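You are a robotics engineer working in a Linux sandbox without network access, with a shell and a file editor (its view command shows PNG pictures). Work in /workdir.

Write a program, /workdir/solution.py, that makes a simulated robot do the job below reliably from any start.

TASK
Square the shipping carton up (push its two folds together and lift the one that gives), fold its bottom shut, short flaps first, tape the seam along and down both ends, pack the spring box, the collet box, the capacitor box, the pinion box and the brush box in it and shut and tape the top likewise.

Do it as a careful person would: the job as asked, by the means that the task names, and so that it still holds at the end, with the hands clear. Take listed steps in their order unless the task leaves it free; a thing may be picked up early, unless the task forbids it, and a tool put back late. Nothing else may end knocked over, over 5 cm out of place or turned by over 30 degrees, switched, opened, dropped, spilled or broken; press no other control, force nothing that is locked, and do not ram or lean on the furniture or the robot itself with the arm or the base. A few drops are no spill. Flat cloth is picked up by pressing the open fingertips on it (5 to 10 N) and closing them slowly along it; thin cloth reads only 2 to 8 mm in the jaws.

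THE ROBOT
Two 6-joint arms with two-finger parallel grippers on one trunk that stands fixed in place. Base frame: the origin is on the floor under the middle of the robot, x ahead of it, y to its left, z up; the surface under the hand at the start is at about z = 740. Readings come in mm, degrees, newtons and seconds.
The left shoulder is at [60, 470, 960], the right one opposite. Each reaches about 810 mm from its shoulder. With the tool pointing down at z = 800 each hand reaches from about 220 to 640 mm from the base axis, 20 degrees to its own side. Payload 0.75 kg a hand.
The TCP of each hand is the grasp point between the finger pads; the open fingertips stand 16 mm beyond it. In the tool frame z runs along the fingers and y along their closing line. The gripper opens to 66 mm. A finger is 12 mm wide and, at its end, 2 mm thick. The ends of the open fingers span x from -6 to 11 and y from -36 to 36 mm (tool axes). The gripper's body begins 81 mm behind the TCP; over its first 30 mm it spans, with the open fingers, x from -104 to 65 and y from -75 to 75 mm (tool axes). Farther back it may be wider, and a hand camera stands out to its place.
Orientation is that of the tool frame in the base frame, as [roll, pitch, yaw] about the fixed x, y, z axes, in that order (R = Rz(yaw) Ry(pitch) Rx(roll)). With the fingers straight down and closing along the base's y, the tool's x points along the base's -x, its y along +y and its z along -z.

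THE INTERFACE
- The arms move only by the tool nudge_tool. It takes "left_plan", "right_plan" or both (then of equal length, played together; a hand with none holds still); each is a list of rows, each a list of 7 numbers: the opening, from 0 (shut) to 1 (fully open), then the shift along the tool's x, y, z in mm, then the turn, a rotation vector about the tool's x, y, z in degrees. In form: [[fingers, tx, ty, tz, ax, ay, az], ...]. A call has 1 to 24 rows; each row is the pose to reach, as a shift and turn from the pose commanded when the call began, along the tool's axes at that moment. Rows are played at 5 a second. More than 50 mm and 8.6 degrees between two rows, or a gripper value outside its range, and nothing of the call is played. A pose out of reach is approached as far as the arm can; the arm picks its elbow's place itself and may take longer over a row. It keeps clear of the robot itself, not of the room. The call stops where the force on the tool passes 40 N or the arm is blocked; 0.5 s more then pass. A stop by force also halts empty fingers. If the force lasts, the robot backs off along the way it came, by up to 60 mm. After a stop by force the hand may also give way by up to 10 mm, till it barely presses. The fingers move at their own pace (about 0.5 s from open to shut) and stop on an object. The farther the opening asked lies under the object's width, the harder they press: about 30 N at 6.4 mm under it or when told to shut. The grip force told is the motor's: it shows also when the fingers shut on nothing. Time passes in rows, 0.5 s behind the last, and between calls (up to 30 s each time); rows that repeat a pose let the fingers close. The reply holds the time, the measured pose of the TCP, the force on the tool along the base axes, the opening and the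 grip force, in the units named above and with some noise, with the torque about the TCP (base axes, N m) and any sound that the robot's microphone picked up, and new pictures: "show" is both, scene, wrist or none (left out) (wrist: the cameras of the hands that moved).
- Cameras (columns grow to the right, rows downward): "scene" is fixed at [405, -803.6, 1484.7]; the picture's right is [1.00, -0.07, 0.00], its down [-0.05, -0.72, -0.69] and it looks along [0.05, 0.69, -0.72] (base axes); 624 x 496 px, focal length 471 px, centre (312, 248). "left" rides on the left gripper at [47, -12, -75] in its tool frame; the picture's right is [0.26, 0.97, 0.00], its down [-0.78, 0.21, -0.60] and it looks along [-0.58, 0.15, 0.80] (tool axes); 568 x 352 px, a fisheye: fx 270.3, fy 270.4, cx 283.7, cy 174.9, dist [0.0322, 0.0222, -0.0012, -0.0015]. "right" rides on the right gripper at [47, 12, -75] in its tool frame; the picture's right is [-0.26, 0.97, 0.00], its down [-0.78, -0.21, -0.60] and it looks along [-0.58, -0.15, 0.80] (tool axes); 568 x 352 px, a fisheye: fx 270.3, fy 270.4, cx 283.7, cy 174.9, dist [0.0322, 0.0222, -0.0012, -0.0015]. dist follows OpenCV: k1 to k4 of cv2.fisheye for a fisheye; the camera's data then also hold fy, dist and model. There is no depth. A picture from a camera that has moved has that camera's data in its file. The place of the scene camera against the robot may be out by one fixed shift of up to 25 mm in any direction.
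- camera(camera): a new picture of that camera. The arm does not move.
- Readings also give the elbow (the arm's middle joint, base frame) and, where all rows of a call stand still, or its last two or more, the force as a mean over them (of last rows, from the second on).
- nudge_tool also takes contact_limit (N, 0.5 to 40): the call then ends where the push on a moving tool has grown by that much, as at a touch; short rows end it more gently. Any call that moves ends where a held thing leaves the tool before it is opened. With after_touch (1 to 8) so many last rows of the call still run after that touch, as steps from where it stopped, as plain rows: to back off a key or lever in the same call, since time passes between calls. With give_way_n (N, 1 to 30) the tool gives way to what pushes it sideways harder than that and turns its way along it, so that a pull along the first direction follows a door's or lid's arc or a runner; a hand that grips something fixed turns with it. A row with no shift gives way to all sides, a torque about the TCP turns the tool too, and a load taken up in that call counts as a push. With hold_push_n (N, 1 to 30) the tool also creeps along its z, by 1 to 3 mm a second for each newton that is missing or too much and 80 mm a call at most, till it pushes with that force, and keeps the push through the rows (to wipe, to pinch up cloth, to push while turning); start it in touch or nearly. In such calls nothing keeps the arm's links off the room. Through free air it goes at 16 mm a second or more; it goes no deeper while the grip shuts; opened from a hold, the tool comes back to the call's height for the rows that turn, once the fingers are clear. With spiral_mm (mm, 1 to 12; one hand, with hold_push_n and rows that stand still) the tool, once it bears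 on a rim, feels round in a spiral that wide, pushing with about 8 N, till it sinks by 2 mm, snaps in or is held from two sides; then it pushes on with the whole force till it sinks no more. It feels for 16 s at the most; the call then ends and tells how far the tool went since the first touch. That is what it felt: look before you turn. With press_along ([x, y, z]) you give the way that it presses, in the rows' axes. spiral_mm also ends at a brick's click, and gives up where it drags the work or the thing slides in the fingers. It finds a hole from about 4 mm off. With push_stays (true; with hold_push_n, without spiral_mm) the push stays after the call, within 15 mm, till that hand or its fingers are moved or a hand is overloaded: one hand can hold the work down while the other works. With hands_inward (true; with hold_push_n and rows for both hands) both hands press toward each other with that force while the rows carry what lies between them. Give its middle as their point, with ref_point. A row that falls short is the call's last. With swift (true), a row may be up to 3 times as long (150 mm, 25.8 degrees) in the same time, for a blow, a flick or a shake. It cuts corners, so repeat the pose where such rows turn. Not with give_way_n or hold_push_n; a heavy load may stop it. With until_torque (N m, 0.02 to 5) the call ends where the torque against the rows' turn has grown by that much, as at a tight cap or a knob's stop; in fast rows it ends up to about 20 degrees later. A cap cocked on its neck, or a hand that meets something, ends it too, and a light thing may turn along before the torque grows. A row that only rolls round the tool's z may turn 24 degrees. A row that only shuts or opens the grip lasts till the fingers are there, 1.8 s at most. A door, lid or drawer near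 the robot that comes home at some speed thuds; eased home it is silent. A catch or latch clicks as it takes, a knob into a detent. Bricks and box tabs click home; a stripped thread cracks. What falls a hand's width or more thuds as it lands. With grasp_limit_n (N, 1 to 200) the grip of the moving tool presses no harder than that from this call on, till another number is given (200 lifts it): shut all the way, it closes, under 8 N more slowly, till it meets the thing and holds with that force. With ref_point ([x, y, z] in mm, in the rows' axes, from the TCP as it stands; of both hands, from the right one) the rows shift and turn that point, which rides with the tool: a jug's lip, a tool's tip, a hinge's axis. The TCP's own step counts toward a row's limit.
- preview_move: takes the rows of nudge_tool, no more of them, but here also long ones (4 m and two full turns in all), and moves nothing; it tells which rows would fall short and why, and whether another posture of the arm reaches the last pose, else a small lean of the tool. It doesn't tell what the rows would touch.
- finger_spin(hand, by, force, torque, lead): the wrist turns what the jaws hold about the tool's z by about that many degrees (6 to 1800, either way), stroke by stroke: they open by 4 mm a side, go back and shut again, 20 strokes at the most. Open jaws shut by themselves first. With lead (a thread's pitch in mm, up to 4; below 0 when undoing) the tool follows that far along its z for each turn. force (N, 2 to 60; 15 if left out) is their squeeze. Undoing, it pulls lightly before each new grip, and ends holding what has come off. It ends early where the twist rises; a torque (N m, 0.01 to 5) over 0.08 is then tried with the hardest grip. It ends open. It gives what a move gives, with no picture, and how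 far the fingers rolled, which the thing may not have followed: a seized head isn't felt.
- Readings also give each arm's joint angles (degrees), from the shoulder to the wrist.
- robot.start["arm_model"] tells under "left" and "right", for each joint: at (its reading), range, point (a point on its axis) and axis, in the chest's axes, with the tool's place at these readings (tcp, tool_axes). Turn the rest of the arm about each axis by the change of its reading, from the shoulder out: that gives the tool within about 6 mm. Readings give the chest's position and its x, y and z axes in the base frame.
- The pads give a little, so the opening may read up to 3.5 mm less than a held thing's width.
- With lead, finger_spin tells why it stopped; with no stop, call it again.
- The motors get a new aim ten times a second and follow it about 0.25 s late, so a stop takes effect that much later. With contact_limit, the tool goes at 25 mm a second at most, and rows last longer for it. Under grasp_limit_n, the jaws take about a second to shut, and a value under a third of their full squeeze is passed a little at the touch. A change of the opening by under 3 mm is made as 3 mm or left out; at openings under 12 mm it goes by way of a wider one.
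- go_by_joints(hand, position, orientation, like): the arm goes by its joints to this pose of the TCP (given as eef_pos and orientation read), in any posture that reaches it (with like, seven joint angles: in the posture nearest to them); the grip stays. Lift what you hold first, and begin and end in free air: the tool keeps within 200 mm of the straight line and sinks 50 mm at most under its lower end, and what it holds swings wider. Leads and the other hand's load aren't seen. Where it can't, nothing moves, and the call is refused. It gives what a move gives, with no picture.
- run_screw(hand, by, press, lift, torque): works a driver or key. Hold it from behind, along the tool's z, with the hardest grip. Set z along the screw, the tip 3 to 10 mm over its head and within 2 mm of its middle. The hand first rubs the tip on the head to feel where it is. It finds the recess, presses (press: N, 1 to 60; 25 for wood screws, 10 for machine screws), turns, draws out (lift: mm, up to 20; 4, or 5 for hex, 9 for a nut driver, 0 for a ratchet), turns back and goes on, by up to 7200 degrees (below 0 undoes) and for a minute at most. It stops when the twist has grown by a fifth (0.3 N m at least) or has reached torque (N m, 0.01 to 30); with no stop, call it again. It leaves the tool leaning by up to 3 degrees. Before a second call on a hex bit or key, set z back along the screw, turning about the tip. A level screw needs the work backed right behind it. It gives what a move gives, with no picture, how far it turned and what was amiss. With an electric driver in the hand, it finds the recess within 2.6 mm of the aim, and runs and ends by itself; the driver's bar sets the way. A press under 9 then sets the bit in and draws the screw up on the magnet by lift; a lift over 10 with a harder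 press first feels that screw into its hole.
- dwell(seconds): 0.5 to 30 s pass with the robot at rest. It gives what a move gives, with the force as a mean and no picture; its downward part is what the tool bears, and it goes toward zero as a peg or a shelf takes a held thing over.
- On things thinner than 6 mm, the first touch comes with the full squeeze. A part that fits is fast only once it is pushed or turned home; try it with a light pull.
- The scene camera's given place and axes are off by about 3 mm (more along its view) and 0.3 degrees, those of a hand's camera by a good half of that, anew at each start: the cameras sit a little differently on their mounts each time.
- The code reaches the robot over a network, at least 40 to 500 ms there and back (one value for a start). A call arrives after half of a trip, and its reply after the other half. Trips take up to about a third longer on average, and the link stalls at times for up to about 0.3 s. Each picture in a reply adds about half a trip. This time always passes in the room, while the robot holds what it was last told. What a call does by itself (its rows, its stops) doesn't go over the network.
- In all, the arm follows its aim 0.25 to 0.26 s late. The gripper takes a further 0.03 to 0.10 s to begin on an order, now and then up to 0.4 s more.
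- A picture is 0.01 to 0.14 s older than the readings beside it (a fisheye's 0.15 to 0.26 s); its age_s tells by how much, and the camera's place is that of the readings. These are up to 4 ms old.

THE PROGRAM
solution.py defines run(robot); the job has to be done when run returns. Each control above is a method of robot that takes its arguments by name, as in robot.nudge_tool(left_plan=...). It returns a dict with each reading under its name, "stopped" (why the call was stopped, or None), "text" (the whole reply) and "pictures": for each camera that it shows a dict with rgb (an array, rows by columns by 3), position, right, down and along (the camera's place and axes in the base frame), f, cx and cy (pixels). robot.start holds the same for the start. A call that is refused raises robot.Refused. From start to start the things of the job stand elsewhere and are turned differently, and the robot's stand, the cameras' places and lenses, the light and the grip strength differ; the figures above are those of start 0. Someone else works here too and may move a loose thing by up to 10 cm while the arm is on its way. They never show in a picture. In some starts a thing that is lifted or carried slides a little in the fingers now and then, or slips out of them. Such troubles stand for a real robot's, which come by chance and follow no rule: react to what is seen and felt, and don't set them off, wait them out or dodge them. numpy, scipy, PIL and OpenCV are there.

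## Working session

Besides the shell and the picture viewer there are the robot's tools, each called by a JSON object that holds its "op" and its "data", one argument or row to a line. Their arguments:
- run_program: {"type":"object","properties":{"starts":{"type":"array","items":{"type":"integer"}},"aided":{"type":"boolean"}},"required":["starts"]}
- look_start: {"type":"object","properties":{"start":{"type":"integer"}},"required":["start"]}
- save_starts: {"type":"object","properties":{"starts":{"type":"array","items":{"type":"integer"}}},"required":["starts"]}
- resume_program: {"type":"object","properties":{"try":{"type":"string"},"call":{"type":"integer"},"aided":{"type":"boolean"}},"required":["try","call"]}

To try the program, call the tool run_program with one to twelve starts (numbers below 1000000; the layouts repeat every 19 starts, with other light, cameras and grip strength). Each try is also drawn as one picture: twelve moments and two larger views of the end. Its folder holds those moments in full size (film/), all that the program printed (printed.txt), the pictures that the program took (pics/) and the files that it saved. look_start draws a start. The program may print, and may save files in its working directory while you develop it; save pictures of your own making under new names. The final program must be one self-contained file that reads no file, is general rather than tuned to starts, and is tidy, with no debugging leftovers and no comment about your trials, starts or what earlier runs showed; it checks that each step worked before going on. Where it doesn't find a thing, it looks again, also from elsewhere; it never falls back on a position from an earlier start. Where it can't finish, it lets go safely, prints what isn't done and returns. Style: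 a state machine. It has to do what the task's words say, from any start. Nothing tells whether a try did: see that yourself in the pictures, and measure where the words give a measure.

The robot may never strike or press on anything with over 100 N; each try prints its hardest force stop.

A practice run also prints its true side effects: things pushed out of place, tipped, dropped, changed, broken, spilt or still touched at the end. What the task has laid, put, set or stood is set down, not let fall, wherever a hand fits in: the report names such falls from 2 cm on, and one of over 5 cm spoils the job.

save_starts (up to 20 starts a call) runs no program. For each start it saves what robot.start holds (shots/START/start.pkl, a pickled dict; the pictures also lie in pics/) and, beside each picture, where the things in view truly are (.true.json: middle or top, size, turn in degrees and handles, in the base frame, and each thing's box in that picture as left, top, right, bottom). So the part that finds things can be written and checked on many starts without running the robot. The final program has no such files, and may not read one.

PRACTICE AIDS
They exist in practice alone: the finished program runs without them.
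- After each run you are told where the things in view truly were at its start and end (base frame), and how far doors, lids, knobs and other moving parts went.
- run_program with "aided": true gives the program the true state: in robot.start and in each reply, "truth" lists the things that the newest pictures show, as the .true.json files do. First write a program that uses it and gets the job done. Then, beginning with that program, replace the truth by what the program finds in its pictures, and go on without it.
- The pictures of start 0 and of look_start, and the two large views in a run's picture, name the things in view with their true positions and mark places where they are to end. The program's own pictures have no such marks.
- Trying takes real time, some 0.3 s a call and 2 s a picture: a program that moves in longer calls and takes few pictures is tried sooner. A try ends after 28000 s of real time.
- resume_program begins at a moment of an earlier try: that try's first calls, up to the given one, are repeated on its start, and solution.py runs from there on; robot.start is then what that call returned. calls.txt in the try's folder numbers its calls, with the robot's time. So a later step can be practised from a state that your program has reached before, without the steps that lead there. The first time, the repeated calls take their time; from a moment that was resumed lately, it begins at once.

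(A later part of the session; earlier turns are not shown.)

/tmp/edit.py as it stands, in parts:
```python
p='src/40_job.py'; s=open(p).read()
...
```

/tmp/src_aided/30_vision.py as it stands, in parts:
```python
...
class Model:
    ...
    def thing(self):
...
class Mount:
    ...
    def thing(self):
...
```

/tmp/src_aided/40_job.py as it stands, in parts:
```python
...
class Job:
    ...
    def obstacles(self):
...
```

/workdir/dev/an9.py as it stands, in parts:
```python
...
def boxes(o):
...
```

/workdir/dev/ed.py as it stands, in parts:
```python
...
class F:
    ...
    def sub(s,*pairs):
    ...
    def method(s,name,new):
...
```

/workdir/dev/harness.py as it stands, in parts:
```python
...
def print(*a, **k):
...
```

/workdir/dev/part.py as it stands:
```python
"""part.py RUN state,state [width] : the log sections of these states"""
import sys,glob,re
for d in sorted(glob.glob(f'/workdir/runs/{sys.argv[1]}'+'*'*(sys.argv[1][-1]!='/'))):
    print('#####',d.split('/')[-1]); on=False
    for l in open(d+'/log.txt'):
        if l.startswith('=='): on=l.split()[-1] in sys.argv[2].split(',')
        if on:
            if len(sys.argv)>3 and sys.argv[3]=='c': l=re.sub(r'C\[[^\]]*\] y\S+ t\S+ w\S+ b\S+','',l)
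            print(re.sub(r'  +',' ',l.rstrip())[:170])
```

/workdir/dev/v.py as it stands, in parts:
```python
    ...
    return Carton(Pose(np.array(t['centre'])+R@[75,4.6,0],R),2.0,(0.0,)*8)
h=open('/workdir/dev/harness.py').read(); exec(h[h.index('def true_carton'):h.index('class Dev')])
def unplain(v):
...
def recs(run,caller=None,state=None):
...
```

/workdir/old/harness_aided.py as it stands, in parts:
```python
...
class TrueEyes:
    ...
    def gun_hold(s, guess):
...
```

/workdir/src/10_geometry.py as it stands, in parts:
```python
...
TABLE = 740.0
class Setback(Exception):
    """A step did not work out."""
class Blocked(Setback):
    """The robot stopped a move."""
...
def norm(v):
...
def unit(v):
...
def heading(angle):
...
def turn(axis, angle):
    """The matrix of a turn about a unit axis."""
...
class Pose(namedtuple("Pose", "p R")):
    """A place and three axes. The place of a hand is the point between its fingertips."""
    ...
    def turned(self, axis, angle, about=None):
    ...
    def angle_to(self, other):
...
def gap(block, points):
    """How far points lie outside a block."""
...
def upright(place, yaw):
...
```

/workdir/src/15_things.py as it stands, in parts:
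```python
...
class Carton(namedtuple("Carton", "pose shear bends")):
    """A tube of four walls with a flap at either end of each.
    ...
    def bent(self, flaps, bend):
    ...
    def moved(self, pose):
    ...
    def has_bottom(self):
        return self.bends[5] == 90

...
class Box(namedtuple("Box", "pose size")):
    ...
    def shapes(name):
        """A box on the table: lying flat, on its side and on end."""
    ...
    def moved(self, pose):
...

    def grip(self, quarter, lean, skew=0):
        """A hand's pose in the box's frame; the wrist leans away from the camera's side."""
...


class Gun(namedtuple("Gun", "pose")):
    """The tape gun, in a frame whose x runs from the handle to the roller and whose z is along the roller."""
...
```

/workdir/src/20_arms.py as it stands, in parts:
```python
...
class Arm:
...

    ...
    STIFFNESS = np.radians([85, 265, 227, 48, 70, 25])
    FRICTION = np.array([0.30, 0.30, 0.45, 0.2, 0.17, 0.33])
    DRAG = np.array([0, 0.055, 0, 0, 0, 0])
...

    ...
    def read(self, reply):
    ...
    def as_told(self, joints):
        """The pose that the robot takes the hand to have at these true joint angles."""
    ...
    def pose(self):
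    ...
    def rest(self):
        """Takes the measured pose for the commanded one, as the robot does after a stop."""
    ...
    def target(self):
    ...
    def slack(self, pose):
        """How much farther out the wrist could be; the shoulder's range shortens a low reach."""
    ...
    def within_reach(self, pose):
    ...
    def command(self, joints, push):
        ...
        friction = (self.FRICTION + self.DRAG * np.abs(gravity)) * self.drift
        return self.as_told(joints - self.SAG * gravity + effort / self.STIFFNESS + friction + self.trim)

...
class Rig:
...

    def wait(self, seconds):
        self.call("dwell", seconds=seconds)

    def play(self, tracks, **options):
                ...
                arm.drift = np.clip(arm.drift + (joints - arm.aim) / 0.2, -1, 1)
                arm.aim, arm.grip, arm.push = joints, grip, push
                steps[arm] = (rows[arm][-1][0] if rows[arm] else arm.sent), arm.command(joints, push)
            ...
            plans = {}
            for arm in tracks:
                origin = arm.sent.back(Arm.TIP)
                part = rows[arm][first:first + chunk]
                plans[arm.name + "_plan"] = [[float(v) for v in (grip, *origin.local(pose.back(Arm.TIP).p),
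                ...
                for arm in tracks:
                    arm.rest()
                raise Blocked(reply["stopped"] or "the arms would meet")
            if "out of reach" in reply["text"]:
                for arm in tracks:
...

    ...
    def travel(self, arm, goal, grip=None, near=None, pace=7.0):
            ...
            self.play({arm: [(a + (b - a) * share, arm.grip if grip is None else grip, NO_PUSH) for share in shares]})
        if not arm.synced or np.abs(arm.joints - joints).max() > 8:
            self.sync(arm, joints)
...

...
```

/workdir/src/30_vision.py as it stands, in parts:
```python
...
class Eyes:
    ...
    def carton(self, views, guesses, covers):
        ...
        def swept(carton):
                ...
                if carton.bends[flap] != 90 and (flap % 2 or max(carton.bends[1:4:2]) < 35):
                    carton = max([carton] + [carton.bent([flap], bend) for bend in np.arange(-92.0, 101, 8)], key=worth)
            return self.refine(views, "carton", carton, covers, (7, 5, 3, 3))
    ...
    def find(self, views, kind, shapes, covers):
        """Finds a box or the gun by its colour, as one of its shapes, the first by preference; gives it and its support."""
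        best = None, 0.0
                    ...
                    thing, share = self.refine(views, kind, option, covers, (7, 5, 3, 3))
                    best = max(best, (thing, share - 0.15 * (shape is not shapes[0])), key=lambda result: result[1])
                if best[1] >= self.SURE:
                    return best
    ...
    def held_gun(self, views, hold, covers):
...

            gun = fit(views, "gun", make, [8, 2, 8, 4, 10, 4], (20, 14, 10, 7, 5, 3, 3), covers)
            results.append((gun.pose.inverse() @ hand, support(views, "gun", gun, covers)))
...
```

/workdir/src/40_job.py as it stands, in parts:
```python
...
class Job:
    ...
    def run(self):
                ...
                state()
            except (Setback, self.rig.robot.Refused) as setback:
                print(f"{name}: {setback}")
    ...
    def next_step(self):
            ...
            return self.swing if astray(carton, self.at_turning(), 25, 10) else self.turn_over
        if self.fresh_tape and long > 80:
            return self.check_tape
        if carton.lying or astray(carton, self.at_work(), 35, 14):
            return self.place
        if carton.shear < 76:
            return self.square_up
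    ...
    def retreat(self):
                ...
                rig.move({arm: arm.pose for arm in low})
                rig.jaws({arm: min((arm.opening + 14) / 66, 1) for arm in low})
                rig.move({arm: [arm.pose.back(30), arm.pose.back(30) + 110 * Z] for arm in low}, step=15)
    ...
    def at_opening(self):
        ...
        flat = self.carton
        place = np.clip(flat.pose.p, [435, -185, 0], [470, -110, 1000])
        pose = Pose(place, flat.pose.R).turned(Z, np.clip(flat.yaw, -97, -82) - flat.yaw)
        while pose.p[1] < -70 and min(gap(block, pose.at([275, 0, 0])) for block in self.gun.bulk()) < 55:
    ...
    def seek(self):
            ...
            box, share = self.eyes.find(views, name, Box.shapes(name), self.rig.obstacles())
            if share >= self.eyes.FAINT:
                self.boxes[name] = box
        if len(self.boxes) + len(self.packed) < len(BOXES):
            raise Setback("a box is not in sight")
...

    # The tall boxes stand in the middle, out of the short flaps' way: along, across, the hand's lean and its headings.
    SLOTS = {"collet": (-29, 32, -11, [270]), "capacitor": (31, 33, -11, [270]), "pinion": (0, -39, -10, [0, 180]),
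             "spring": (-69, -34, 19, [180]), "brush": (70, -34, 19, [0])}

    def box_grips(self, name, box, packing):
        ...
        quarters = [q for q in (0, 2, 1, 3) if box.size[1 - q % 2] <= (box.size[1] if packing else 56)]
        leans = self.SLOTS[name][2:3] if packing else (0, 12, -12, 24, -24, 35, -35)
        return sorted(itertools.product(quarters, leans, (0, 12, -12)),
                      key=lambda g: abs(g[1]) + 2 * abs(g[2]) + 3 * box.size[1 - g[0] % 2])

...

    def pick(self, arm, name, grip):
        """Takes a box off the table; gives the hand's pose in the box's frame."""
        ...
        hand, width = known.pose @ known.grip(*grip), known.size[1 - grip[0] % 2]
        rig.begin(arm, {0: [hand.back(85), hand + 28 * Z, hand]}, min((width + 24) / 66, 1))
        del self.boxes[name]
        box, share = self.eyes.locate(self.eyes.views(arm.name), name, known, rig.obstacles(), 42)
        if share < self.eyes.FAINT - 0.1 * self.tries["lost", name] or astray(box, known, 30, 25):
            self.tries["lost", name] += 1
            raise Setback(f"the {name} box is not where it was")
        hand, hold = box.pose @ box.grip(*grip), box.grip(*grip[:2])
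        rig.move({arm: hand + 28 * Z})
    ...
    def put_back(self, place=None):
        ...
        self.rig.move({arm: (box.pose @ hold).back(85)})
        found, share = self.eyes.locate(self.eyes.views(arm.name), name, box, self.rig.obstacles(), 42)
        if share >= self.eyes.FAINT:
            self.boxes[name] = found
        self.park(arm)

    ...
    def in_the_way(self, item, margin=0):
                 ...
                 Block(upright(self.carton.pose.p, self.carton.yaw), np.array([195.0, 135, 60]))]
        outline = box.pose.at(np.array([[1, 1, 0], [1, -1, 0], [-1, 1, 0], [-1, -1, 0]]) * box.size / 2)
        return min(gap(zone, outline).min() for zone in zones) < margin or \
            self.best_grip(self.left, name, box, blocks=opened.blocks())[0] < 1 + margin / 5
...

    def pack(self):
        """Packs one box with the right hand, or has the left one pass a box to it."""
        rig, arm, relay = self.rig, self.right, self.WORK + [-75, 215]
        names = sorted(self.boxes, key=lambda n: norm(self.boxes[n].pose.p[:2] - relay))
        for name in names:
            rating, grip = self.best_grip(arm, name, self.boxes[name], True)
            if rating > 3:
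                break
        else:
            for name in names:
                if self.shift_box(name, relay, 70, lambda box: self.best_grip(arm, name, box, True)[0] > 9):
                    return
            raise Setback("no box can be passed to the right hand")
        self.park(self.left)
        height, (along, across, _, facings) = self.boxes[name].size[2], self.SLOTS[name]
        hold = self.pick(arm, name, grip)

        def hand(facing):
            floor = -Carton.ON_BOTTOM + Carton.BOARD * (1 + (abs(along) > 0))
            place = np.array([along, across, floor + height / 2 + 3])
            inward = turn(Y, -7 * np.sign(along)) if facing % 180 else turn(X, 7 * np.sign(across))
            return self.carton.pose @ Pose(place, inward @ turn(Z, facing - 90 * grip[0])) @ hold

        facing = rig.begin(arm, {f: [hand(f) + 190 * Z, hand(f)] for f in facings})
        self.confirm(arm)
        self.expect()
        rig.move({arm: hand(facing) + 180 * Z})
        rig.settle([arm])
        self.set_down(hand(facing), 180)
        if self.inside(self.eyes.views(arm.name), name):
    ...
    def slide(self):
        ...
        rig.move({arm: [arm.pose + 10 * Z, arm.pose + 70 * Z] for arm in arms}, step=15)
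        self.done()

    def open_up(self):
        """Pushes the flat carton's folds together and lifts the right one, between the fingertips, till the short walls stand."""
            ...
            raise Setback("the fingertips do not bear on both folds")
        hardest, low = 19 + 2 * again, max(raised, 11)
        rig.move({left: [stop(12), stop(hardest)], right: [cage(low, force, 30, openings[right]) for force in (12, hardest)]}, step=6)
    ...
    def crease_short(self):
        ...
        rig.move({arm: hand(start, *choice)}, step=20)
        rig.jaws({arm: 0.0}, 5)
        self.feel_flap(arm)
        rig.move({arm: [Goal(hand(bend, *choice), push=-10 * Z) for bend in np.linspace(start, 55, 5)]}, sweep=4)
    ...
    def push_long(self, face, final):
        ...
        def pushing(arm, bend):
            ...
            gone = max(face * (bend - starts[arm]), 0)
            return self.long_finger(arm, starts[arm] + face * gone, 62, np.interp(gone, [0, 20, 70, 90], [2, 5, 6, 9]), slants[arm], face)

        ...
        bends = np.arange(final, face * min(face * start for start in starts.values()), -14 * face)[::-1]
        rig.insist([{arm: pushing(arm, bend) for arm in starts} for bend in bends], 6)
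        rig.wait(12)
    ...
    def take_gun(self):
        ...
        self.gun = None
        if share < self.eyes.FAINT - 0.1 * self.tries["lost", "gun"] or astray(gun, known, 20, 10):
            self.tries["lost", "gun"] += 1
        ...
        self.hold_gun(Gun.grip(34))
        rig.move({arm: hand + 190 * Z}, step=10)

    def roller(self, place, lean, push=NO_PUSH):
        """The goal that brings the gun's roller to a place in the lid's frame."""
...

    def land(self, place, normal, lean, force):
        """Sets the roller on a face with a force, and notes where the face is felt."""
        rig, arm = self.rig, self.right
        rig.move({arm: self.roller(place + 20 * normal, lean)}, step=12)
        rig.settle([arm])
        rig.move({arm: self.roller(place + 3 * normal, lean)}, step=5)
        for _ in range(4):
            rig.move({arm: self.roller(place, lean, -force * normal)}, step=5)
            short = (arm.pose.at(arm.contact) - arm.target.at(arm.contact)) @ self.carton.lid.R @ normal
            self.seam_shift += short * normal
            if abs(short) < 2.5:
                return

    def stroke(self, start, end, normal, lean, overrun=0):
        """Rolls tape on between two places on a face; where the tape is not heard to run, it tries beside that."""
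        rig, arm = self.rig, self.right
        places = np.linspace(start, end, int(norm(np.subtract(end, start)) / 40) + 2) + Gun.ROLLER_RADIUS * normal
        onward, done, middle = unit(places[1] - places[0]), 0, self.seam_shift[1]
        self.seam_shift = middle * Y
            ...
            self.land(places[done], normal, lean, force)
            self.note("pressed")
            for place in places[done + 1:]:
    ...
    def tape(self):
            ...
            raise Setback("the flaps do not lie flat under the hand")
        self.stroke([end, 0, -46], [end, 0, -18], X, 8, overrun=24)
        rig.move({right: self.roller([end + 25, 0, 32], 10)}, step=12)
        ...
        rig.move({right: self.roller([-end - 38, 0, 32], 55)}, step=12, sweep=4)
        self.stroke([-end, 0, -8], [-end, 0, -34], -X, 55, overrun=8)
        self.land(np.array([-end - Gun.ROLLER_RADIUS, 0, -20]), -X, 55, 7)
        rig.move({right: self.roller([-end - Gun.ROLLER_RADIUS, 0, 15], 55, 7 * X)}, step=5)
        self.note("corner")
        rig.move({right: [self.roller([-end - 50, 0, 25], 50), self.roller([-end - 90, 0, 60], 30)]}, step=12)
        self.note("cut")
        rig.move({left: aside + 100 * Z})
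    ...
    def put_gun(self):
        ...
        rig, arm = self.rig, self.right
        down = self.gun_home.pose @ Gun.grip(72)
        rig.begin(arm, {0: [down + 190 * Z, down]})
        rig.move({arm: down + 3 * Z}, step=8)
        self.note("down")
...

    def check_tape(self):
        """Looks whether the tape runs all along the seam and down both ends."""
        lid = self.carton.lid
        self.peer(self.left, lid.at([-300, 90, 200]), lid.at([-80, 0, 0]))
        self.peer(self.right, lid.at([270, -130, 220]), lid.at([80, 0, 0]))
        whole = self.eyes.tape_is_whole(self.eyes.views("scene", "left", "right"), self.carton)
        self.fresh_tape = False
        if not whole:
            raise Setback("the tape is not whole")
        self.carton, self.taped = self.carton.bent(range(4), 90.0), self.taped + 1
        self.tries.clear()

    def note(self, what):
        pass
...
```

```bash
cd /workdir; cat > /tmp/e.py <<'E'
import sys; sys.path.insert(0,'/workdir/dev')
from ed import F
F('15').sub("return self.bends[5] == 90","return bool(self.bends[5] == 90)")
F('20').sub(
"""        return self.as_told(joints - self.SAG * gravity + effort / self.STIFFNESS + friction + self.trim)""",
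"""        strain = np.clip(effort / self.STIFFNESS, -self.STRAIN, self.STRAIN)
        return self.as_told(joints - self.SAG * gravity + strain + friction + self.trim)""",
"""    FRICTION = np""","""    STRAIN = np.array([5.3, 9, 9, 9, 9, 9])
    FRICTION = np""",
"arm.aim, arm.grip, arm.push = joints, grip, push","arm.aim, arm.grip, arm.push = joints, min(grip, 1.0), push",
"""                for arm in tracks:
                    arm.rest()
                raise Blocked(reply["stopped"] or "the arms would meet")""",
"""                self.halt(reply["stopped"] or "the arms would meet")""",
"""            arm.rest()
            raise Blocked(reply["stopped"])
""","""            self.halt(reply["stopped"])
""",
"""    def wait(self, seconds):""","""    def halt(self, reason):
        for arm in self.arms:
            arm.rest()
        raise Blocked(reason)

    def wait(self, seconds):""",
"if not arm.synced or np.abs(arm.joints - joints).max() > 8:","if not arm.synced or np.abs(arm.joints - joints).max() > 8 or norm(arm.pose.p - arm.target.p) > 18:")
F('30').sub("[8, 2, 8, 4, 10, 4]","[6, 0.5, 6, 0.3, 10, 0.3]",
"for bend in np.arange(-92.0, 101, 8)]","for bend in np.arange(-92.0, 61 if flap % 2 else 101, 8)]",
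"""                    best = max(best, (thing, share - 0.15 * (shape is not shapes[0])), key=lambda result: result[1])
""","""                    if kind == "gun" or any(view.shows(view.project(thing.footprint())).all() for view in views):
                        best = max(best, (thing, share - 0.15 * (shape is not shapes[0])), key=lambda result: result[1])
""",
'''"""Finds a box or the gun by its colour, as one of its shapes, the first by preference; gives it and its support."""''',
'''"""Finds the gun, or a box that is in full view, by its colour and as one of its shapes; gives it and its support."""''')
F('30').method('tape_is_whole','''
    def tape_is_whole(self, views, carton, depth):
        """Whether a band more orange than the card beside it runs along the seam and so far down both ends."""
        lid = fit(views, "carton", lambda x: carton.moved(carton.pose.turned(Z, x[2]) + [x[0], x[1], 0]), [8, 8, 4], (10, 7, 5, 3, 3)).lid
        end, across = Carton.LENGTH / 2 + Carton.BOARD, np.outer([-58, -50, -42, -10, 0, 10, 42, 50, 58], Y)
        path = [(x * X, Z) for x in range(-100, 101, 20)]
        path += [(side * end * X - z * Z, side * X) for side in (1, -1) for z in range(10, depth + 1, 20)]
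        verdicts = []
        for place, normal in path:
            points, surpluses = lid.at(place + across), []
            for view in views:
                pixels = view.project(points)
                if unit(view.pose.p - lid.at(place)) @ lid.R @ normal > 0.2 and view.shows(pixels).all():
                    orange = view.at(view.chroma, pixels).sum(1)
                    surpluses.append(np.median(orange[3:6]) - np.median(np.delete(orange, [3, 4, 5])))
            verdicts += [max(surpluses) > 0.25] if surpluses else []
        return all(verdicts) and len(verdicts) > 0.75 * len(path)
''')
F('15').sub('''    def grip(self, quarter, lean, skew=0):''','''    def footprint(self):
        return self.pose.at(np.array([[1, 1, 0], [1, -1, 0], [-1, 1, 0], [-1, -1, 0]]) * self.size / 2)

    def grip(self, quarter, lean, skew=0):''')
J=F('40')
J.sub("except (Setback, self.rig.robot.Refused) as setback:","except (Setback, ValueError, self.rig.robot.Refused) as setback:",
"if self.fresh_tape and long > 80:","if self.fresh_tape and not carton.lying:",
"if carton.shear < 76:","if carton.shear < 81:",
"min((arm.opening + 14) / 66, 1)","(arm.opening + 14) / 66",
"[435, -185, 0], [470, -110, 1000]","[435, -185, 0], [455, -110, 1000]",
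"np.clip(flat.yaw, -97, -82)","np.clip(flat.yaw, -97, -85)",
"hardest, low = 19 + 2 * again, max(raised, 11)","hardest, low = 15 + 2 * again, max(raised, 11)",
'''        outline = box.pose.at(np.array([[1, 1, 0], [1, -1, 0], [-1, 1, 0], [-1, -1, 0]]) * box.size / 2)
        return min(gap(zone, outline).min()''','''        return min(gap(zone, box.footprint()).min()''',
'''    # The tall boxes stand in the middle, out of the short flaps' way: along, across, the hand's lean and its headings.
    SLOTS = {"collet": (-29, 32, -11, [270]), "capacitor": (31, 33, -11, [270]), "pinion": (0, -39, -10, [0, 180]),
             "spring": (-69, -34, 19, [180]), "brush": (70, -34, 19, [0])}
''','''    # In the order of packing: along, across, the hand's lean and heading. The tall boxes keep out of the short flaps' way.
    SLOTS = {"pinion": (0, -45, 10, 270), "spring": (-69, -32, 19, 180), "brush": (70, -32, 19, 0),
             "collet": (-30, 35, -11, 270), "capacitor": (31, 36, -11, 270)}
''',
'''        leans = self.SLOTS[name][2:3] if packing else (0, 12, -12, 24, -24, 35, -35)
        return sorted(itertools.product(quarters, leans, (0, 12, -12)),
''','''        leans, skews = (self.SLOTS[name][2:3], [0]) if packing else ((0, 12, -12, 24, -24, 35, -35), (0, 12, -12))
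        return sorted(itertools.product(quarters, leans, skews),
''',
'''min((width + 24) / 66, 1))
        del self.boxes[name]
        box, share = self.eyes.locate(self.eyes.views(arm.name), name, known, rig.obstacles(), 42)
        if share < self.eyes.FAINT - 0.1 * self.tries["lost", name] or astray(box, known, 30, 25):
            self.tries["lost", name] += 1
            raise Setback(f"the {name} box is not where it was")
''','''(width + 24) / 66)
        box = self.spot(arm, name, known)
        if astray(box, known, 25, 20):
            raise Setback(f"the {name} box has moved")
        del self.boxes[name]
''',
'''    def pick(self, arm, name, grip):''','''    def spot(self, arm, name, guess):
        """Finds a box on the table with the camera of the hand above it, and notes its place."""
        self.boxes.pop(name, None)
        views, covers = self.eyes.views(arm.name), self.rig.obstacles()
        found = self.eyes.locate(views, name, guess, covers, 42)
        if found[1] < self.eyes.PLAIN:
            found = max(found, self.eyes.find(views, name, [guess], covers), key=lambda result: result[1])
        if found[1] < self.eyes.FAINT + 0.1 - 0.07 * self.tries["lost", name]:
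            self.tries["lost", name] += 1
            raise Setback(f"the {name} box is not where it was")
        self.boxes[name] = found[0]
        return found[0]

    def pick(self, arm, name, grip):''',
'''        found, share = self.eyes.locate(self.eyes.views(arm.name), name, box, self.rig.obstacles(), 42)
        if share >= self.eyes.FAINT:
            self.boxes[name] = found
''','''        self.spot(arm, name, box)
''')
J.method('pack','''
    def pack(self):
        """Packs the next box with the right hand, or has it moved to where that hand can take it."""
        for name in [name for name in self.SLOTS if name in self.boxes]:
            rating, grip = self.best_grip(self.right, name, self.boxes[name], True)
            if rating > 3:
                return self.stow(name, grip)
            if self.shift_box(name, self.WORK + [-75, 215], 90, lambda box: self.best_grip(self.right, name, box, True)[0] > 9):
                return
        raise Setback("no box can be passed to the right hand")

    def stow(self, name, grip):
        """Sets a box in its slot. The hand tilts and comes down from the middle, to keep clear of the walls."""
        rig, arm, (along, across, _, facing) = self.rig, self.right, self.SLOTS[name]
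        floor = -Carton.ON_BOTTOM + Carton.BOARD * (1 + (abs(along) > 0))
        inward = turn(Y, -7 * np.sign(along)) if facing % 180 else turn(X, 7 * np.sign(across))
        slot = Pose(np.array([along, across, floor + self.boxes[name].size[2] / 2 + 3]), inward @ turn(Z, facing - 90 * grip[0]))
        self.park(self.left)
        hand = self.carton.pose @ slot @ self.pick(arm, name, grip)
        above = hand + self.carton.pose.R @ [-0.1 * along, -0.25 * across, 180]
        rig.begin(arm, {0: [above, hand]})
        self.confirm(arm)
        self.expect()
        rig.settle([arm])
        self.set_down(hand, 180)
        if self.inside(self.eyes.views(arm.name), name):
            self.packed.add(name)
            del self.tries["pack"]
''')
J.sub("starts[arm] + face * gone, 62, np.interp(gone, [0, 20, 70, 90], [2, 5, 6, 9]), slants[arm], face)",
"starts[arm] + face * gone, 59 + 3 * face, np.interp(gone, [0, 20, 70, 90], [2, 5, 6, 9]), slants[arm], face)",
"for bend in bends], 6)","for bend in bends], 6 if face > 0 else 0)",
'''        if share < self.eyes.FAINT - 0.1 * self.tries["lost", "gun"] or astray(gun, known, 20, 10):''',
'''        if share < self.eyes.FAINT - 0.1 * (1 + self.tries["lost", "gun"]) or astray(gun, known, 20, 10):''',
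'''        rig.jaws({arm: 0.0}, 5)
        self.note("gripped")''','''        rig.jaws({arm: 0.0}, 8, grasp_limit_n=max(22 - 3 * self.tries["take_gun"], 12))
        self.note("gripped")''',
'''        rig.move({arm: hand + 190 * Z}, step=10)
''','''        rig.move({arm: hand + 190 * Z}, step=10)
        rig.jaws({arm: 0.0}, grasp_limit_n=200)
''',
'''        if share >= self.eyes.FAINT:
            self.hold_gun(hold)
''','''        if share >= self.eyes.FAINT - 0.1:
            self.hold_gun(hold)
        if self.gun_hold.angle_to(Gun.grip(34)) > 16:
            self.put_gun()
            raise Setback("the tape gun has not tipped against the hand")
''',
'''        self.stroke([end, 0, -46]''','''        self.stroke([end, 0, -49]''',
'''        self.stroke([-end, 0, -8], [-end, 0, -34], -X, 55, overrun=8)
        self.land(np.array([-end - Gun.ROLLER_RADIUS, 0, -20]), -X, 55, 7)
        rig.move({right: self.roller([-end - Gun.ROLLER_RADIUS, 0, 15], 55, 7 * X)}, step=5)
        self.note("corner")
        rig.move({right: [self.roller([-end - 50, 0, 25], 50), self.roller([-end - 90, 0, 60], 30)]}, step=12)
''','''        self.stroke([-end, 0, -12], [-end, 0, -46], -X, 55, overrun=6)
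        self.seam_shift = np.zeros(3)
        rig.move({right: [self.roller([-end - 50, 0, 25], 50), self.roller([-end - 90, 0, 70], 30)]}, step=12)
''',
'''        down = self.gun_home.pose @ Gun.grip(72)
''','''        down = self.gun_home.pose @ Gun.grip(72)
        self.park(self.left)
''',
'''        self.done()
        self.park(left)
''','''        self.done()
''')
J.method('land','''
    def land(self, place, normal, lean, force):
        """Sets the roller on a face with a force, and notes where the face is felt."""
        rig, arm = self.rig, self.right
        rig.move({arm: self.roller(place + 20 * normal, lean)}, step=12)
        rig.settle([arm])
        rig.move({arm: self.roller(place + 3 * normal, lean)}, step=5)
        # Leaning at the near end, the gun gives way in the jaws as much downward as backward.
        give = normal - Z * (normal[0] < 0)
        for _ in range(4):
            rig.move({arm: self.roller(place, lean, -force * normal)}, step=5)
            short = (arm.pose.at(arm.contact) - arm.target.at(arm.contact)) @ self.carton.lid.R @ normal
            self.seam_shift += short * give
            if abs(self.seam_shift @ normal) > 28:
                raise Setback("the roller does not meet the carton")
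            if abs(short) < 2.5:
                return
''')
J.method('check_tape','''
    def check_tape(self):
        """Looks whether the tape runs all along the seam and down both ends."""
        shut = self.carton.bent(range(4), 90.0)
        self.peer(self.left, shut.lid.at([-300, 90, 200]), shut.lid.at([-80, 0, 0]))
        self.peer(self.right, shut.lid.at([225, -160, 165]), shut.lid.at([95, 0, 0]))
        self.fresh_tape = False
        if not self.eyes.tape_is_whole(self.eyes.views("scene", "left", "right"), shut, 50 if self.tries["check_tape"] < 3 else 30):
            self.expect()
            raise Setback("the tape is not whole")
        self.carton, self.taped = shut, self.taped + 1
        self.tries.clear()
''')
J.sub('self.note("pressed")','self.note(("pressed", self.seam_shift.round()))')
E
python /tmp/e.py && cat > /tmp/a.py <<'E'
exec(open('/workdir/dev/v.py').read())
for r in recs('096','check_tape'):
    print(r.name,[r.E.tape_is_whole(r.views,r.carton.bent(range(4),90.0),d) for d in(50,30)])
arm=r.arms[1]
for h in(50.5,124):
  for dx,dy,yaw in((0,0,-45),(25,20,-45),(-25,-20,-45),(20,0,-33),(0,-20,-57)):
    c=Carton(upright([445+dx,-160+dy,TABLE+h],yaw),90.,(90,)*8); p=peering(c.lid.at([225,-160,165]),c.lid.at([95,0,0]))
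    print(h,round(arm.slack(p)),round(arm.ease([arm.within_reach(p)])[0]),p.p.round(), end=';')
E
python /tmp/a.py; python dev/build.py dev resume=096_start6:take_gun stop=swing
```

```text
096_start10:277 [True, True]
096_start6:476 [True, True]
096_start6:953 [False, False]
096_start8:531 [False, True]
096_start9:357 [True, True]
096_start9:914 [True, True]
50.5 137 25 [ 500. -347.  950.];50.5 113 25 [ 525. -327.  950.];50.5 160 25 [ 475. -367.  950.];50.5 62 25 [ 557. -332.  950.];50.5 193 25 [ 460. -374.  950.];124 103 25 [ 500. -347. 1023.];124 81 25 [ 525. -327. 1023.];124 125 25 [ 475. -367. 1023.];124 33 21 [ 557. -332. 1023.];124 155 25 [ 460. -374. 1023.];try runs/096_start6 call 255
```

{"op": "resume_program", "data": {
  "try": "runs/096_start6",
  "call": 255,
  "aided": true
}}

```text
start 6: the program ran to its end; ended at 1327 s after 230 calls; force stops 0; side effects: none; picture: runs/098_start6/film.png
truly, at the start (base frame, mm): shipping carton middle [468.0, -57.0, 742.0], turned -81.0 degrees; spring box middle [525.0, 141.0, 753.0], turned -42.0 degrees; shipping carton inside top [426.0, -64.0, 818.0], turned -81.0 degrees; collet box middle [333.0, 118.0, 755.0], turned 95.0 degrees; capacitor box middle [486.0, 237.0, 756.0], turned -6.0 degrees; pinion box middle [308.0, 254.0, 758.0], turned 154.0 degrees; brush box middle [421.0, 142.0, 752.0], turned 155.0 degrees; shipping carton left bottom flap middle [381.0, -35.0, 748.0], turned to 0.0 degrees (shut 90.0, open 0.0); shipping carton front bottom flap middle [382.0, -71.0, 742.0], turned to 0.0 degrees (shut 90.0, open 0.0); shipping carton back bottom flap middle [406.0, -219.0, 751.0], turned to 0.0 degrees (shut 90.0, open 0.0); shipping carton left wall middle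 [462.0, -22.0, 748.0], turned to 2.0 degrees (shut 90.0, open 0.0); shipping carton right bottom flap middle [415.0, -253.0, 744.0], turned to -0.0 degrees (shut 90.0, open 0.0); shipping carton back wall middle [491.0, -205.0, 751.0], turned to 178.0 degrees (shut 90.0, open 0.0); shipping carton right wall middle [497.0, -240.0, 744.0], turned to 2.0 degrees (shut 90.0, open 0.0); shipping carton left top flap middle [544.0, -10.0, 748.0], turned to 0.0 degrees (shut 90.0, open 0.0); shipping carton front top flap middle [553.0, -44.0, 742.0], turned to 0.0 degrees (shut 90.0, open 0.0)
truly, at the end (base frame, mm): shipping carton middle [389.0, -209.0, 864.0], turned -49.0 degrees; spring box middle [413.0, 331.0, 753.0], turned 180.0 degrees; shipping carton inside top [447.0, -158.0, 906.0], turned -49.0 degrees; collet box middle [498.0, 315.0, 755.0], turned 0.0 degrees; capacitor box middle [486.0, 237.0, 756.0], turned -6.0 degrees; pinion box middle [308.0, 254.0, 758.0], turned 154.0 degrees; brush box middle [396.0, 257.0, 752.0], turned 0.0 degrees; shipping carton right bottom flap middle [497.0, -215.0, 908.0], turned to 90.0 degrees (shut 90.0, open 0.0); shipping carton right wall middle [522.0, -245.0, 864.0], turned to 88.1 degrees (shut 90.0, open 0.0); shipping carton front bottom flap middle [418.0, -184.0, 912.0], turned to 90.1 degrees (shut 90.0, open 0.0); shipping carton left bottom flap middle [399.0, -105.0, 908.0], turned to 90.0 degrees (shut 90.0, open 0.0); shipping carton left wall middle [375.0, -76.0, 864.0], turned to 88.1 degrees (shut 90.0, open 0.0); shipping carton back bottom flap middle [479.0, -137.0, 912.0], turned to 90.3 degrees (shut 90.0, open 0.0); shipping carton right top flap middle [522.0, -245.0, 782.0], turned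 to -0.1 degrees (shut 90.0, open 0.0); red tape gun middle [549.0, -442.0, 769.0], turned 14.0 degrees; shipping carton back wall middle [508.0, -112.0, 864.0], turned to 91.9 degrees (shut 90.0, open 0.0)
truly, parts that move: shipping carton left bottom flap turns from 90 (shut) to 0 (open) degrees: 0 at the start, -1.6 to 140.6 on the way, 90 at the end; shipping carton front bottom flap turns from 90 (shut) to 0 (open) degrees: 0 at the start, -5.5 to 90.3 on the way, 90.1 at the end; shipping carton back bottom flap turns from 90 (shut) to 0 (open) degrees: 0 at the start, -4.5 to 90.3 on the way, 90.3 at the end; shipping carton left wall turns from 90 (shut) to 0 (open) degrees: 2 at the start, 2 to 122.2 on the way, 88.1 at the end; shipping carton right bottom flap turns from 90 (shut) to 0 (open) degrees: -0 at the start, -1.8 to 144.9 on the way, 90 at the end; shipping carton back wall turns from 90 (shut) to 0 (open) degrees: 178 at the start, 57.9 to 178 on the way, 91.9 at the end; shipping carton right wall turns from 90 (shut) to 0 (open) degrees: 2 at the start, 2 to 122.1 on the way, 88.1 at the end; shipping carton left top flap turns from 90 (shut) to 0 (open) degrees: 0 at the start, 0 to 0 on the way, -0 at the end
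!! 257 right hand out of reach, approached as far as the arm can: row 6 (row 6: the arm would meet the robot's body; short by 6.0 mm and 3.0
take_gun: the arms would meet
tape: the flaps do not lie flat under the hand
check_tape: the tape is not whole
end r=443 cpu=27
```

```bash
cd /workdir; d=$(ls -d runs/* | tail -1); echo $d; python dev/part.py ${d#runs/}/ take_gun,tape,put_gun,check_tape c
```

```text
runs/098_start6
##### 
== #255 t=710 r=0 take_gun
!! 257 right hand out of reach, approached as far as the arm can: row 6 (row 6: the arm would meet the robot's body; short by 6.0 mm and 3.0 degrees)
take_gun: the arms would meet
== #259 t=720 r=4 take_gun
 refine gun 0.77 d[3 3 0] y0
#266 gripped l[-1 1 1]o66 r[2 0 2]o22
== #268 t=741 r=16 tape
 held_gun 0.67 hold[-43. -17. -8.] s31 roller error [ 2.5 -3. 1.3]
 locate 0.54 d[-2 1 0] y-1 w2 b77/56/55/68
#284 held l[-14 14 -49]o66 r[-2 1 4]o22 roller[71 -1 89] lean8 hold[-40 -18 -7] s31
tape: the flaps do not lie flat under the hand
== #288 t=794 r=55 put_gun
#296 down r[ 7 -3 7]o22 roller[ 321 41 -145] lean79 hold[-45 -16 -7] s68
 locate gun 0.74 d[4 2 0] y0
 carton 0.89 d[1 2 0] y-0 w1 b0/1/2/-0 4s
== #307 t=845 r=93 check_tape
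 tape_is_whole False
check_tape: the tape is not whole
 carton 0.91 d[1 2 0] y-0 w1 b0/2/2/-1
== #393 t=1094 r=267 take_gun
 refine gun 0.72 d[5 2 0] y0
#400 gripped l[-2 3 1]o66 r[2 1 1]o22
== #402 t=1123 r=284 tape
 held_gun 0.68 hold[-41. -17. -8.] s31 roller error [ 2.8 -4.3 1.3]
 locate 0.95 d[0 1 0] y-0 w2 b1/2/-0/0
#417 held l[-8 -3 6]o66 r[-2 1 3]o22 roller[152 15 90] lean9 hold[-37 -17 -8] s31
#423 ('pressed', array([-21., 0., 0.])) l[-9 -3 6]o66 r[ 2 -1 2]o23 roller[126 3 -45] lean14 hold[-39 -19 -8] s31 rip
#424 rolled l[-9 -3 6]o66 r[ 1 -2 -2]o23 roller[126 2 -18] lean14 hold[-39 -19 -8] s31 rip
#425 overrun l[-9 -3 6]o66 r[-18 29 4]o22 roller[66 9 11] lean7 hold[-40 -18 -8] s32 rip
#432 ('pressed', array([ 0., 0., -3.])) l[-8 -3 6]o66 r[-2 -1 0]o22 roller[108 -2 11] lean14 hold[-40 -18 -8] s32 rip
#433 rolled l[-8 -3 6]o66 r[-3 -1 0]o22 roller[75 -2 11] lean14 hold[-40 -19 -7] s31 rip
#434 rolled l[-8 -3 6]o66 r[-4 -1 0]o22 roller[42 -3 11] lean14 hold[-40 -19 -8] s31 rip
#435 rolled l[-8 -3 6]o66 r[-4 -2 0]o22 roller[ 9 -3 11] lean14 hold[-40 -19 -7] s32 rip
#436 overrun l[-8 -3 6]o66 r[-4 -2 0]o22 roller[ 9 -3 11] lean14 hold[-40 -19 -7] s32
#438 aside l[2 1 7]o0 r[-2 1 1]o22 roller[14 -1 32] lean14 hold[-40 -20 -7] s31
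#443 ('pressed', array([ 0., 0., -1.])) l[2 1 7]o0 r[-2 0 -1]o22 roller[26 -4 12] lean13 hold[-40 -19 -8] s32
#444 rolled l[2 1 7]o0 r[-1 0 -1]o22 roller[-10 -1 11] lean14 hold[-40 -20 -7] s31 rip
#445 rolled l[2 1 7]o0 r[-1 0 -1]o22 roller[-49 0 11] lean14 hold[-41 -20 -7] s31 rip, rip
#446 rolled l[2 1 7]o0 r[-3 2 -1]o22 roller[-90 -2 11] lean13 hold[-40 -20 -6] s32 rip
#447 overrun l[2 1 7]o0 r[-2 0 -1]o22 roller[-109 -2 11] lean13 hold[-40 -20 -6] s32
#456 ('pressed', array([8., 0., 8.])) l[4 3 6]o0 r[-2 1 -3]o23 roller[-125 7 -14] lean51 hold[-44 -24 -4] s31 rip
#457 rolled l[4 3 6]o0 r[-1 0 0]o23 roller[-126 11 -44] lean51 hold[-43 -23 -3] s31 rip
#458 overrun l[4 3 6]o0 r[-1 0 4]o23 roller[-126 10 -47] lean51 hold[-43 -23 -3] s31
#460 cut l[4 3 7]o0 r[0 0 6]o22 roller[-224 48 74] lean23 hold[-41 -21 -3] s31 snap
== #461 t=1260 r=398 put_gun
#469 down r[ 7 -2 8]o22 roller[ 389 -2 -145] lean84 hold[-45 -16 -8] s67
 locate gun 0.72 d[8 4 0] y1
 carton 0.94 d[2 3 0] y-0 w1 b0/-0/0/-0
== #480 t=1314 r=436 check_tape
 tape_is_whole True
```

```bash
cd /workdir; head -32 runs/098_start6/log.txt | cut -c1-200; grep -n "^==" runs/096_start6/log.txt | head -24 | tr '\n' ';'; grep -h "would meet" runs/0[89]*/log.txt | cut -c1-200 | sort | uniq | head; sed -n '/#2[34][0-9] t=/,/#255 t=/p' runs/096_start6/log.txt | tail -8 | cut -c1-200
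```

```text
== #255 t=710 r=0 take_gun
!! 257 right hand out of reach, approached as far as the arm can: row 6 (row 6: the arm would meet the robot's body; short by 6.0 mm and 3.0 degrees)
take_gun: the arms would meet
== #259 t=720 r=4 take_gun
   refine gun 0.77 d[3 3 0] y0 
#266 gripped l[-1  1  1]o66 r[2 0 2]o22 C[ 530 -195  864] y-66 t0 w86 b-1/56/27/-1
== #268 t=741 r=16 tape
   held_gun 0.67 hold[-43. -17.  -8.] s31 roller error [ 2.5 -3.   1.3] 
   locate 0.54 d[-2  1  0] y-1 w2 b77/56/55/68  C[ 530 -189  864] y-64 t0 w85 b1/-1/27/-1 
#284 held l[-14  14 -49]o66 r[-2  1  4]o22 C[ 530 -189  864] y-64 t0 w85 b1/-1/27/-1 roller[71 -1 89] lean8 hold[-40 -18  -7] s31
tape: the flaps do not lie flat under the hand
== #288 t=794 r=55 put_gun
#296 down r[ 7 -3  7]o22 C[ 530 -189  864] y-64 t0 w85 b1/-1/89/-1 roller[ 321   41 -145] lean79 hold[-45 -16  -7] s68
   locate gun 0.74 d[4 2 0] y0 
   carton 0.89 d[1 2 0] y-0 w1 b0/1/2/-0  C[ 530 -189  864] y-64 t0 w85 b1/-1/27/-1 4s
== #307 t=845 r=93 check_tape
   tape_is_whole False 
check_tape: the tape is not whole
   carton 0.91 d[1 2 0] y-0 w1 b0/2/2/-1  C[ 530 -189  864] y-64 t0 w85 b1/-1/27/-1 
== #320 t=878 r=114 place
   locate 0.91 d[1 4 0] y-1 w2 b-0/2/5/-1  C[ 530 -189  864] y-64 t0 w85 b1/-1/27/-1 
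#324 (3, 0, 0, 0, 1) r[-1 -1  1]o66 C[ 530 -189  864] y-64 t0 w85 b1/-1/27/-1
#325 around r[0 1 2]o66 
#327 pinched r[0 1 1]o2 C[ 530 -193  864] y-64 t0 w82 b1/-1/27/-1
#328 carried r[0 1 0]o2 C[ 445 -169  866] y-45 t1 w80 b1/-1/27/-2
   carton 0.95 d[2 3 0] y-0 w1 b1/4/2/-4  C[ 446 -167  864] y-45 t0 w80 b1/-1/26/-2 3s
== #336 t=915 r=141 crease_short
#338 (-12, 8, 1) r[-1  1  2]o46 C[ 446 -168  864] y-45 t0 w80 b1/-1/26/-2
   locate 0.97 d[1 3 0] y-1 w1 b1/2/2/-3  C[ 446 -167  864] y-45 t0 w80 b1/-1/26/-2 
#343 rolled r[-4  5 -2]o2 C[ 451 -162  864] y-49 t0 w86 b55/-2/26/-1
   carton 0.94 d[2 4 0] y-0 w1 b2/4/2/-3  C[ 454 -168  864] y-49 t0 w84 b31/-2/26/-1 3s
== #352 t=968 r=179 fold_short
1:== #0 t=0 r=0 survey;5:== #36 t=96 r=68 seek;13:== #44 t=111 r=79 clear;18:== #62 t=157 r=111 clear;23:== #81 t=205 r=143 clear;28:== #102 t=256 r=179 slide;33:== #118 t=292 r=205 open_up;43:== #139 t=352 r=251 place;50:== #157 t=400 r=288 square_up;59:== #181 t=477 r=351 crease_short;64:== #199 t=534 r=394 crease_short;69:== #216 t=588 r=437 fold_short;73:== #232 t=647 r=486 fold_long;86:== #255 t=709 r=534 take_gun;89:== #263 t=734 r=549 tape;112:== #333 t=894 r=681 put_gun;116:== #350 t=938 r=716 take_gun;119:== #359 t=964 r=730 tape;146:== #449 t=1156 r=906 put_gun;149:== #451 t=1160 r=909 put_gun;153:== #470 t=1208 r=945 check_tape;155:== #476 t=1224 r=955 swing;163:== #492 t=1259 r=983 turn_over;172:== #518 t=1322 r=1027 place;!! 257 right hand out of reach, approached as far as the arm can: row 6 (row 6: the arm would meet the robot's body; short by 6.0 mm and 3.0 degrees)
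take_gun: the arms would meet
#243 [3.2 0.3] l[ 0  4 -4]o0 r[ 0 -2 -2]o0 C[ 444 -150  864] y-48 t0 w88 b88/15/87/21
#244 [3.5 0.4] l[-2  1 -1]o0 r[-1 -2 -3]o0 C[ 443 -152  864] y-48 t0 w88 b88/32/88/36
#245 [3.2 0.4] l[-2  1 -1]o0 r[-1 -2 -4]o0 C[ 443 -152  864] y-48 t0 w88 b88/46/88/50
#246 [3.1 0.1] l[-22 -10 -14]o0 r[ 0 -1 -1]o0 C[ 446 -149  864] y-48 t0 w88 b89/81/89/59
#247 [-1.5 -0. ] l[-14  -7  -7]o0 r[ 0 -1 -3]o0 C[ 446 -149  864] y-48 t0 w88 b90/86/89/74
#248 [-2.  -0.6] l[-12  -7   2]o0 r[-2 -2 -5]o0 C[ 445 -150  864] y-48 t0 w88 b90/90/90/90
   carton 0.94 d[1 3 0] y-0 w1 b-6/3/-0/12  C[ 444 -150  864] y-48 t0 w88 b89/53/89/53 
== #255 t=709 r=534 take_gun
```

```bash
cd /workdir; cat > /tmp/e.py <<'E'
import sys; sys.path.insert(0,'/workdir/dev')
from ed import F
F('20').sub('''if reply["stopped"] or "would meet" in reply["text"]:''','''if reply["stopped"] or "would meet" in reply["text"].replace("would meet the robot's body", ""):''')
J=F('40')
J.sub("abs(self.seam_shift @ normal) > 28","abs(self.seam_shift @ normal) > 36",
"self.stroke([-end, 0, -12], [-end, 0, -46], -X, 55, overrun=6)","self.stroke([-end, -6, -12], [-end, -6, -46], -X, 55, overrun=8)")
J.method('confirm','''
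    def confirm(self, *arms):
        """Looks whether the carton is still in its place, just before the hands touch it."""
        views = self.eyes.views("scene", *[arm.name for arm in arms])
        carton, share = self.eyes.locate(views, "carton", self.carton, self.clutter())
        if share >= self.eyes.FAINT and not astray(carton, self.carton, 14, 6):
            return
        self.tries["doubt"] += share < self.eyes.PLAIN
        if share >= self.eyes.PLAIN or self.tries["doubt"] < 4:
            self.expect(carton)
            self.done()
            raise Setback("the carton is not as it was")
''')
E
python /tmp/e.py; python dev/build.py dev
```

```text
(no output)
```

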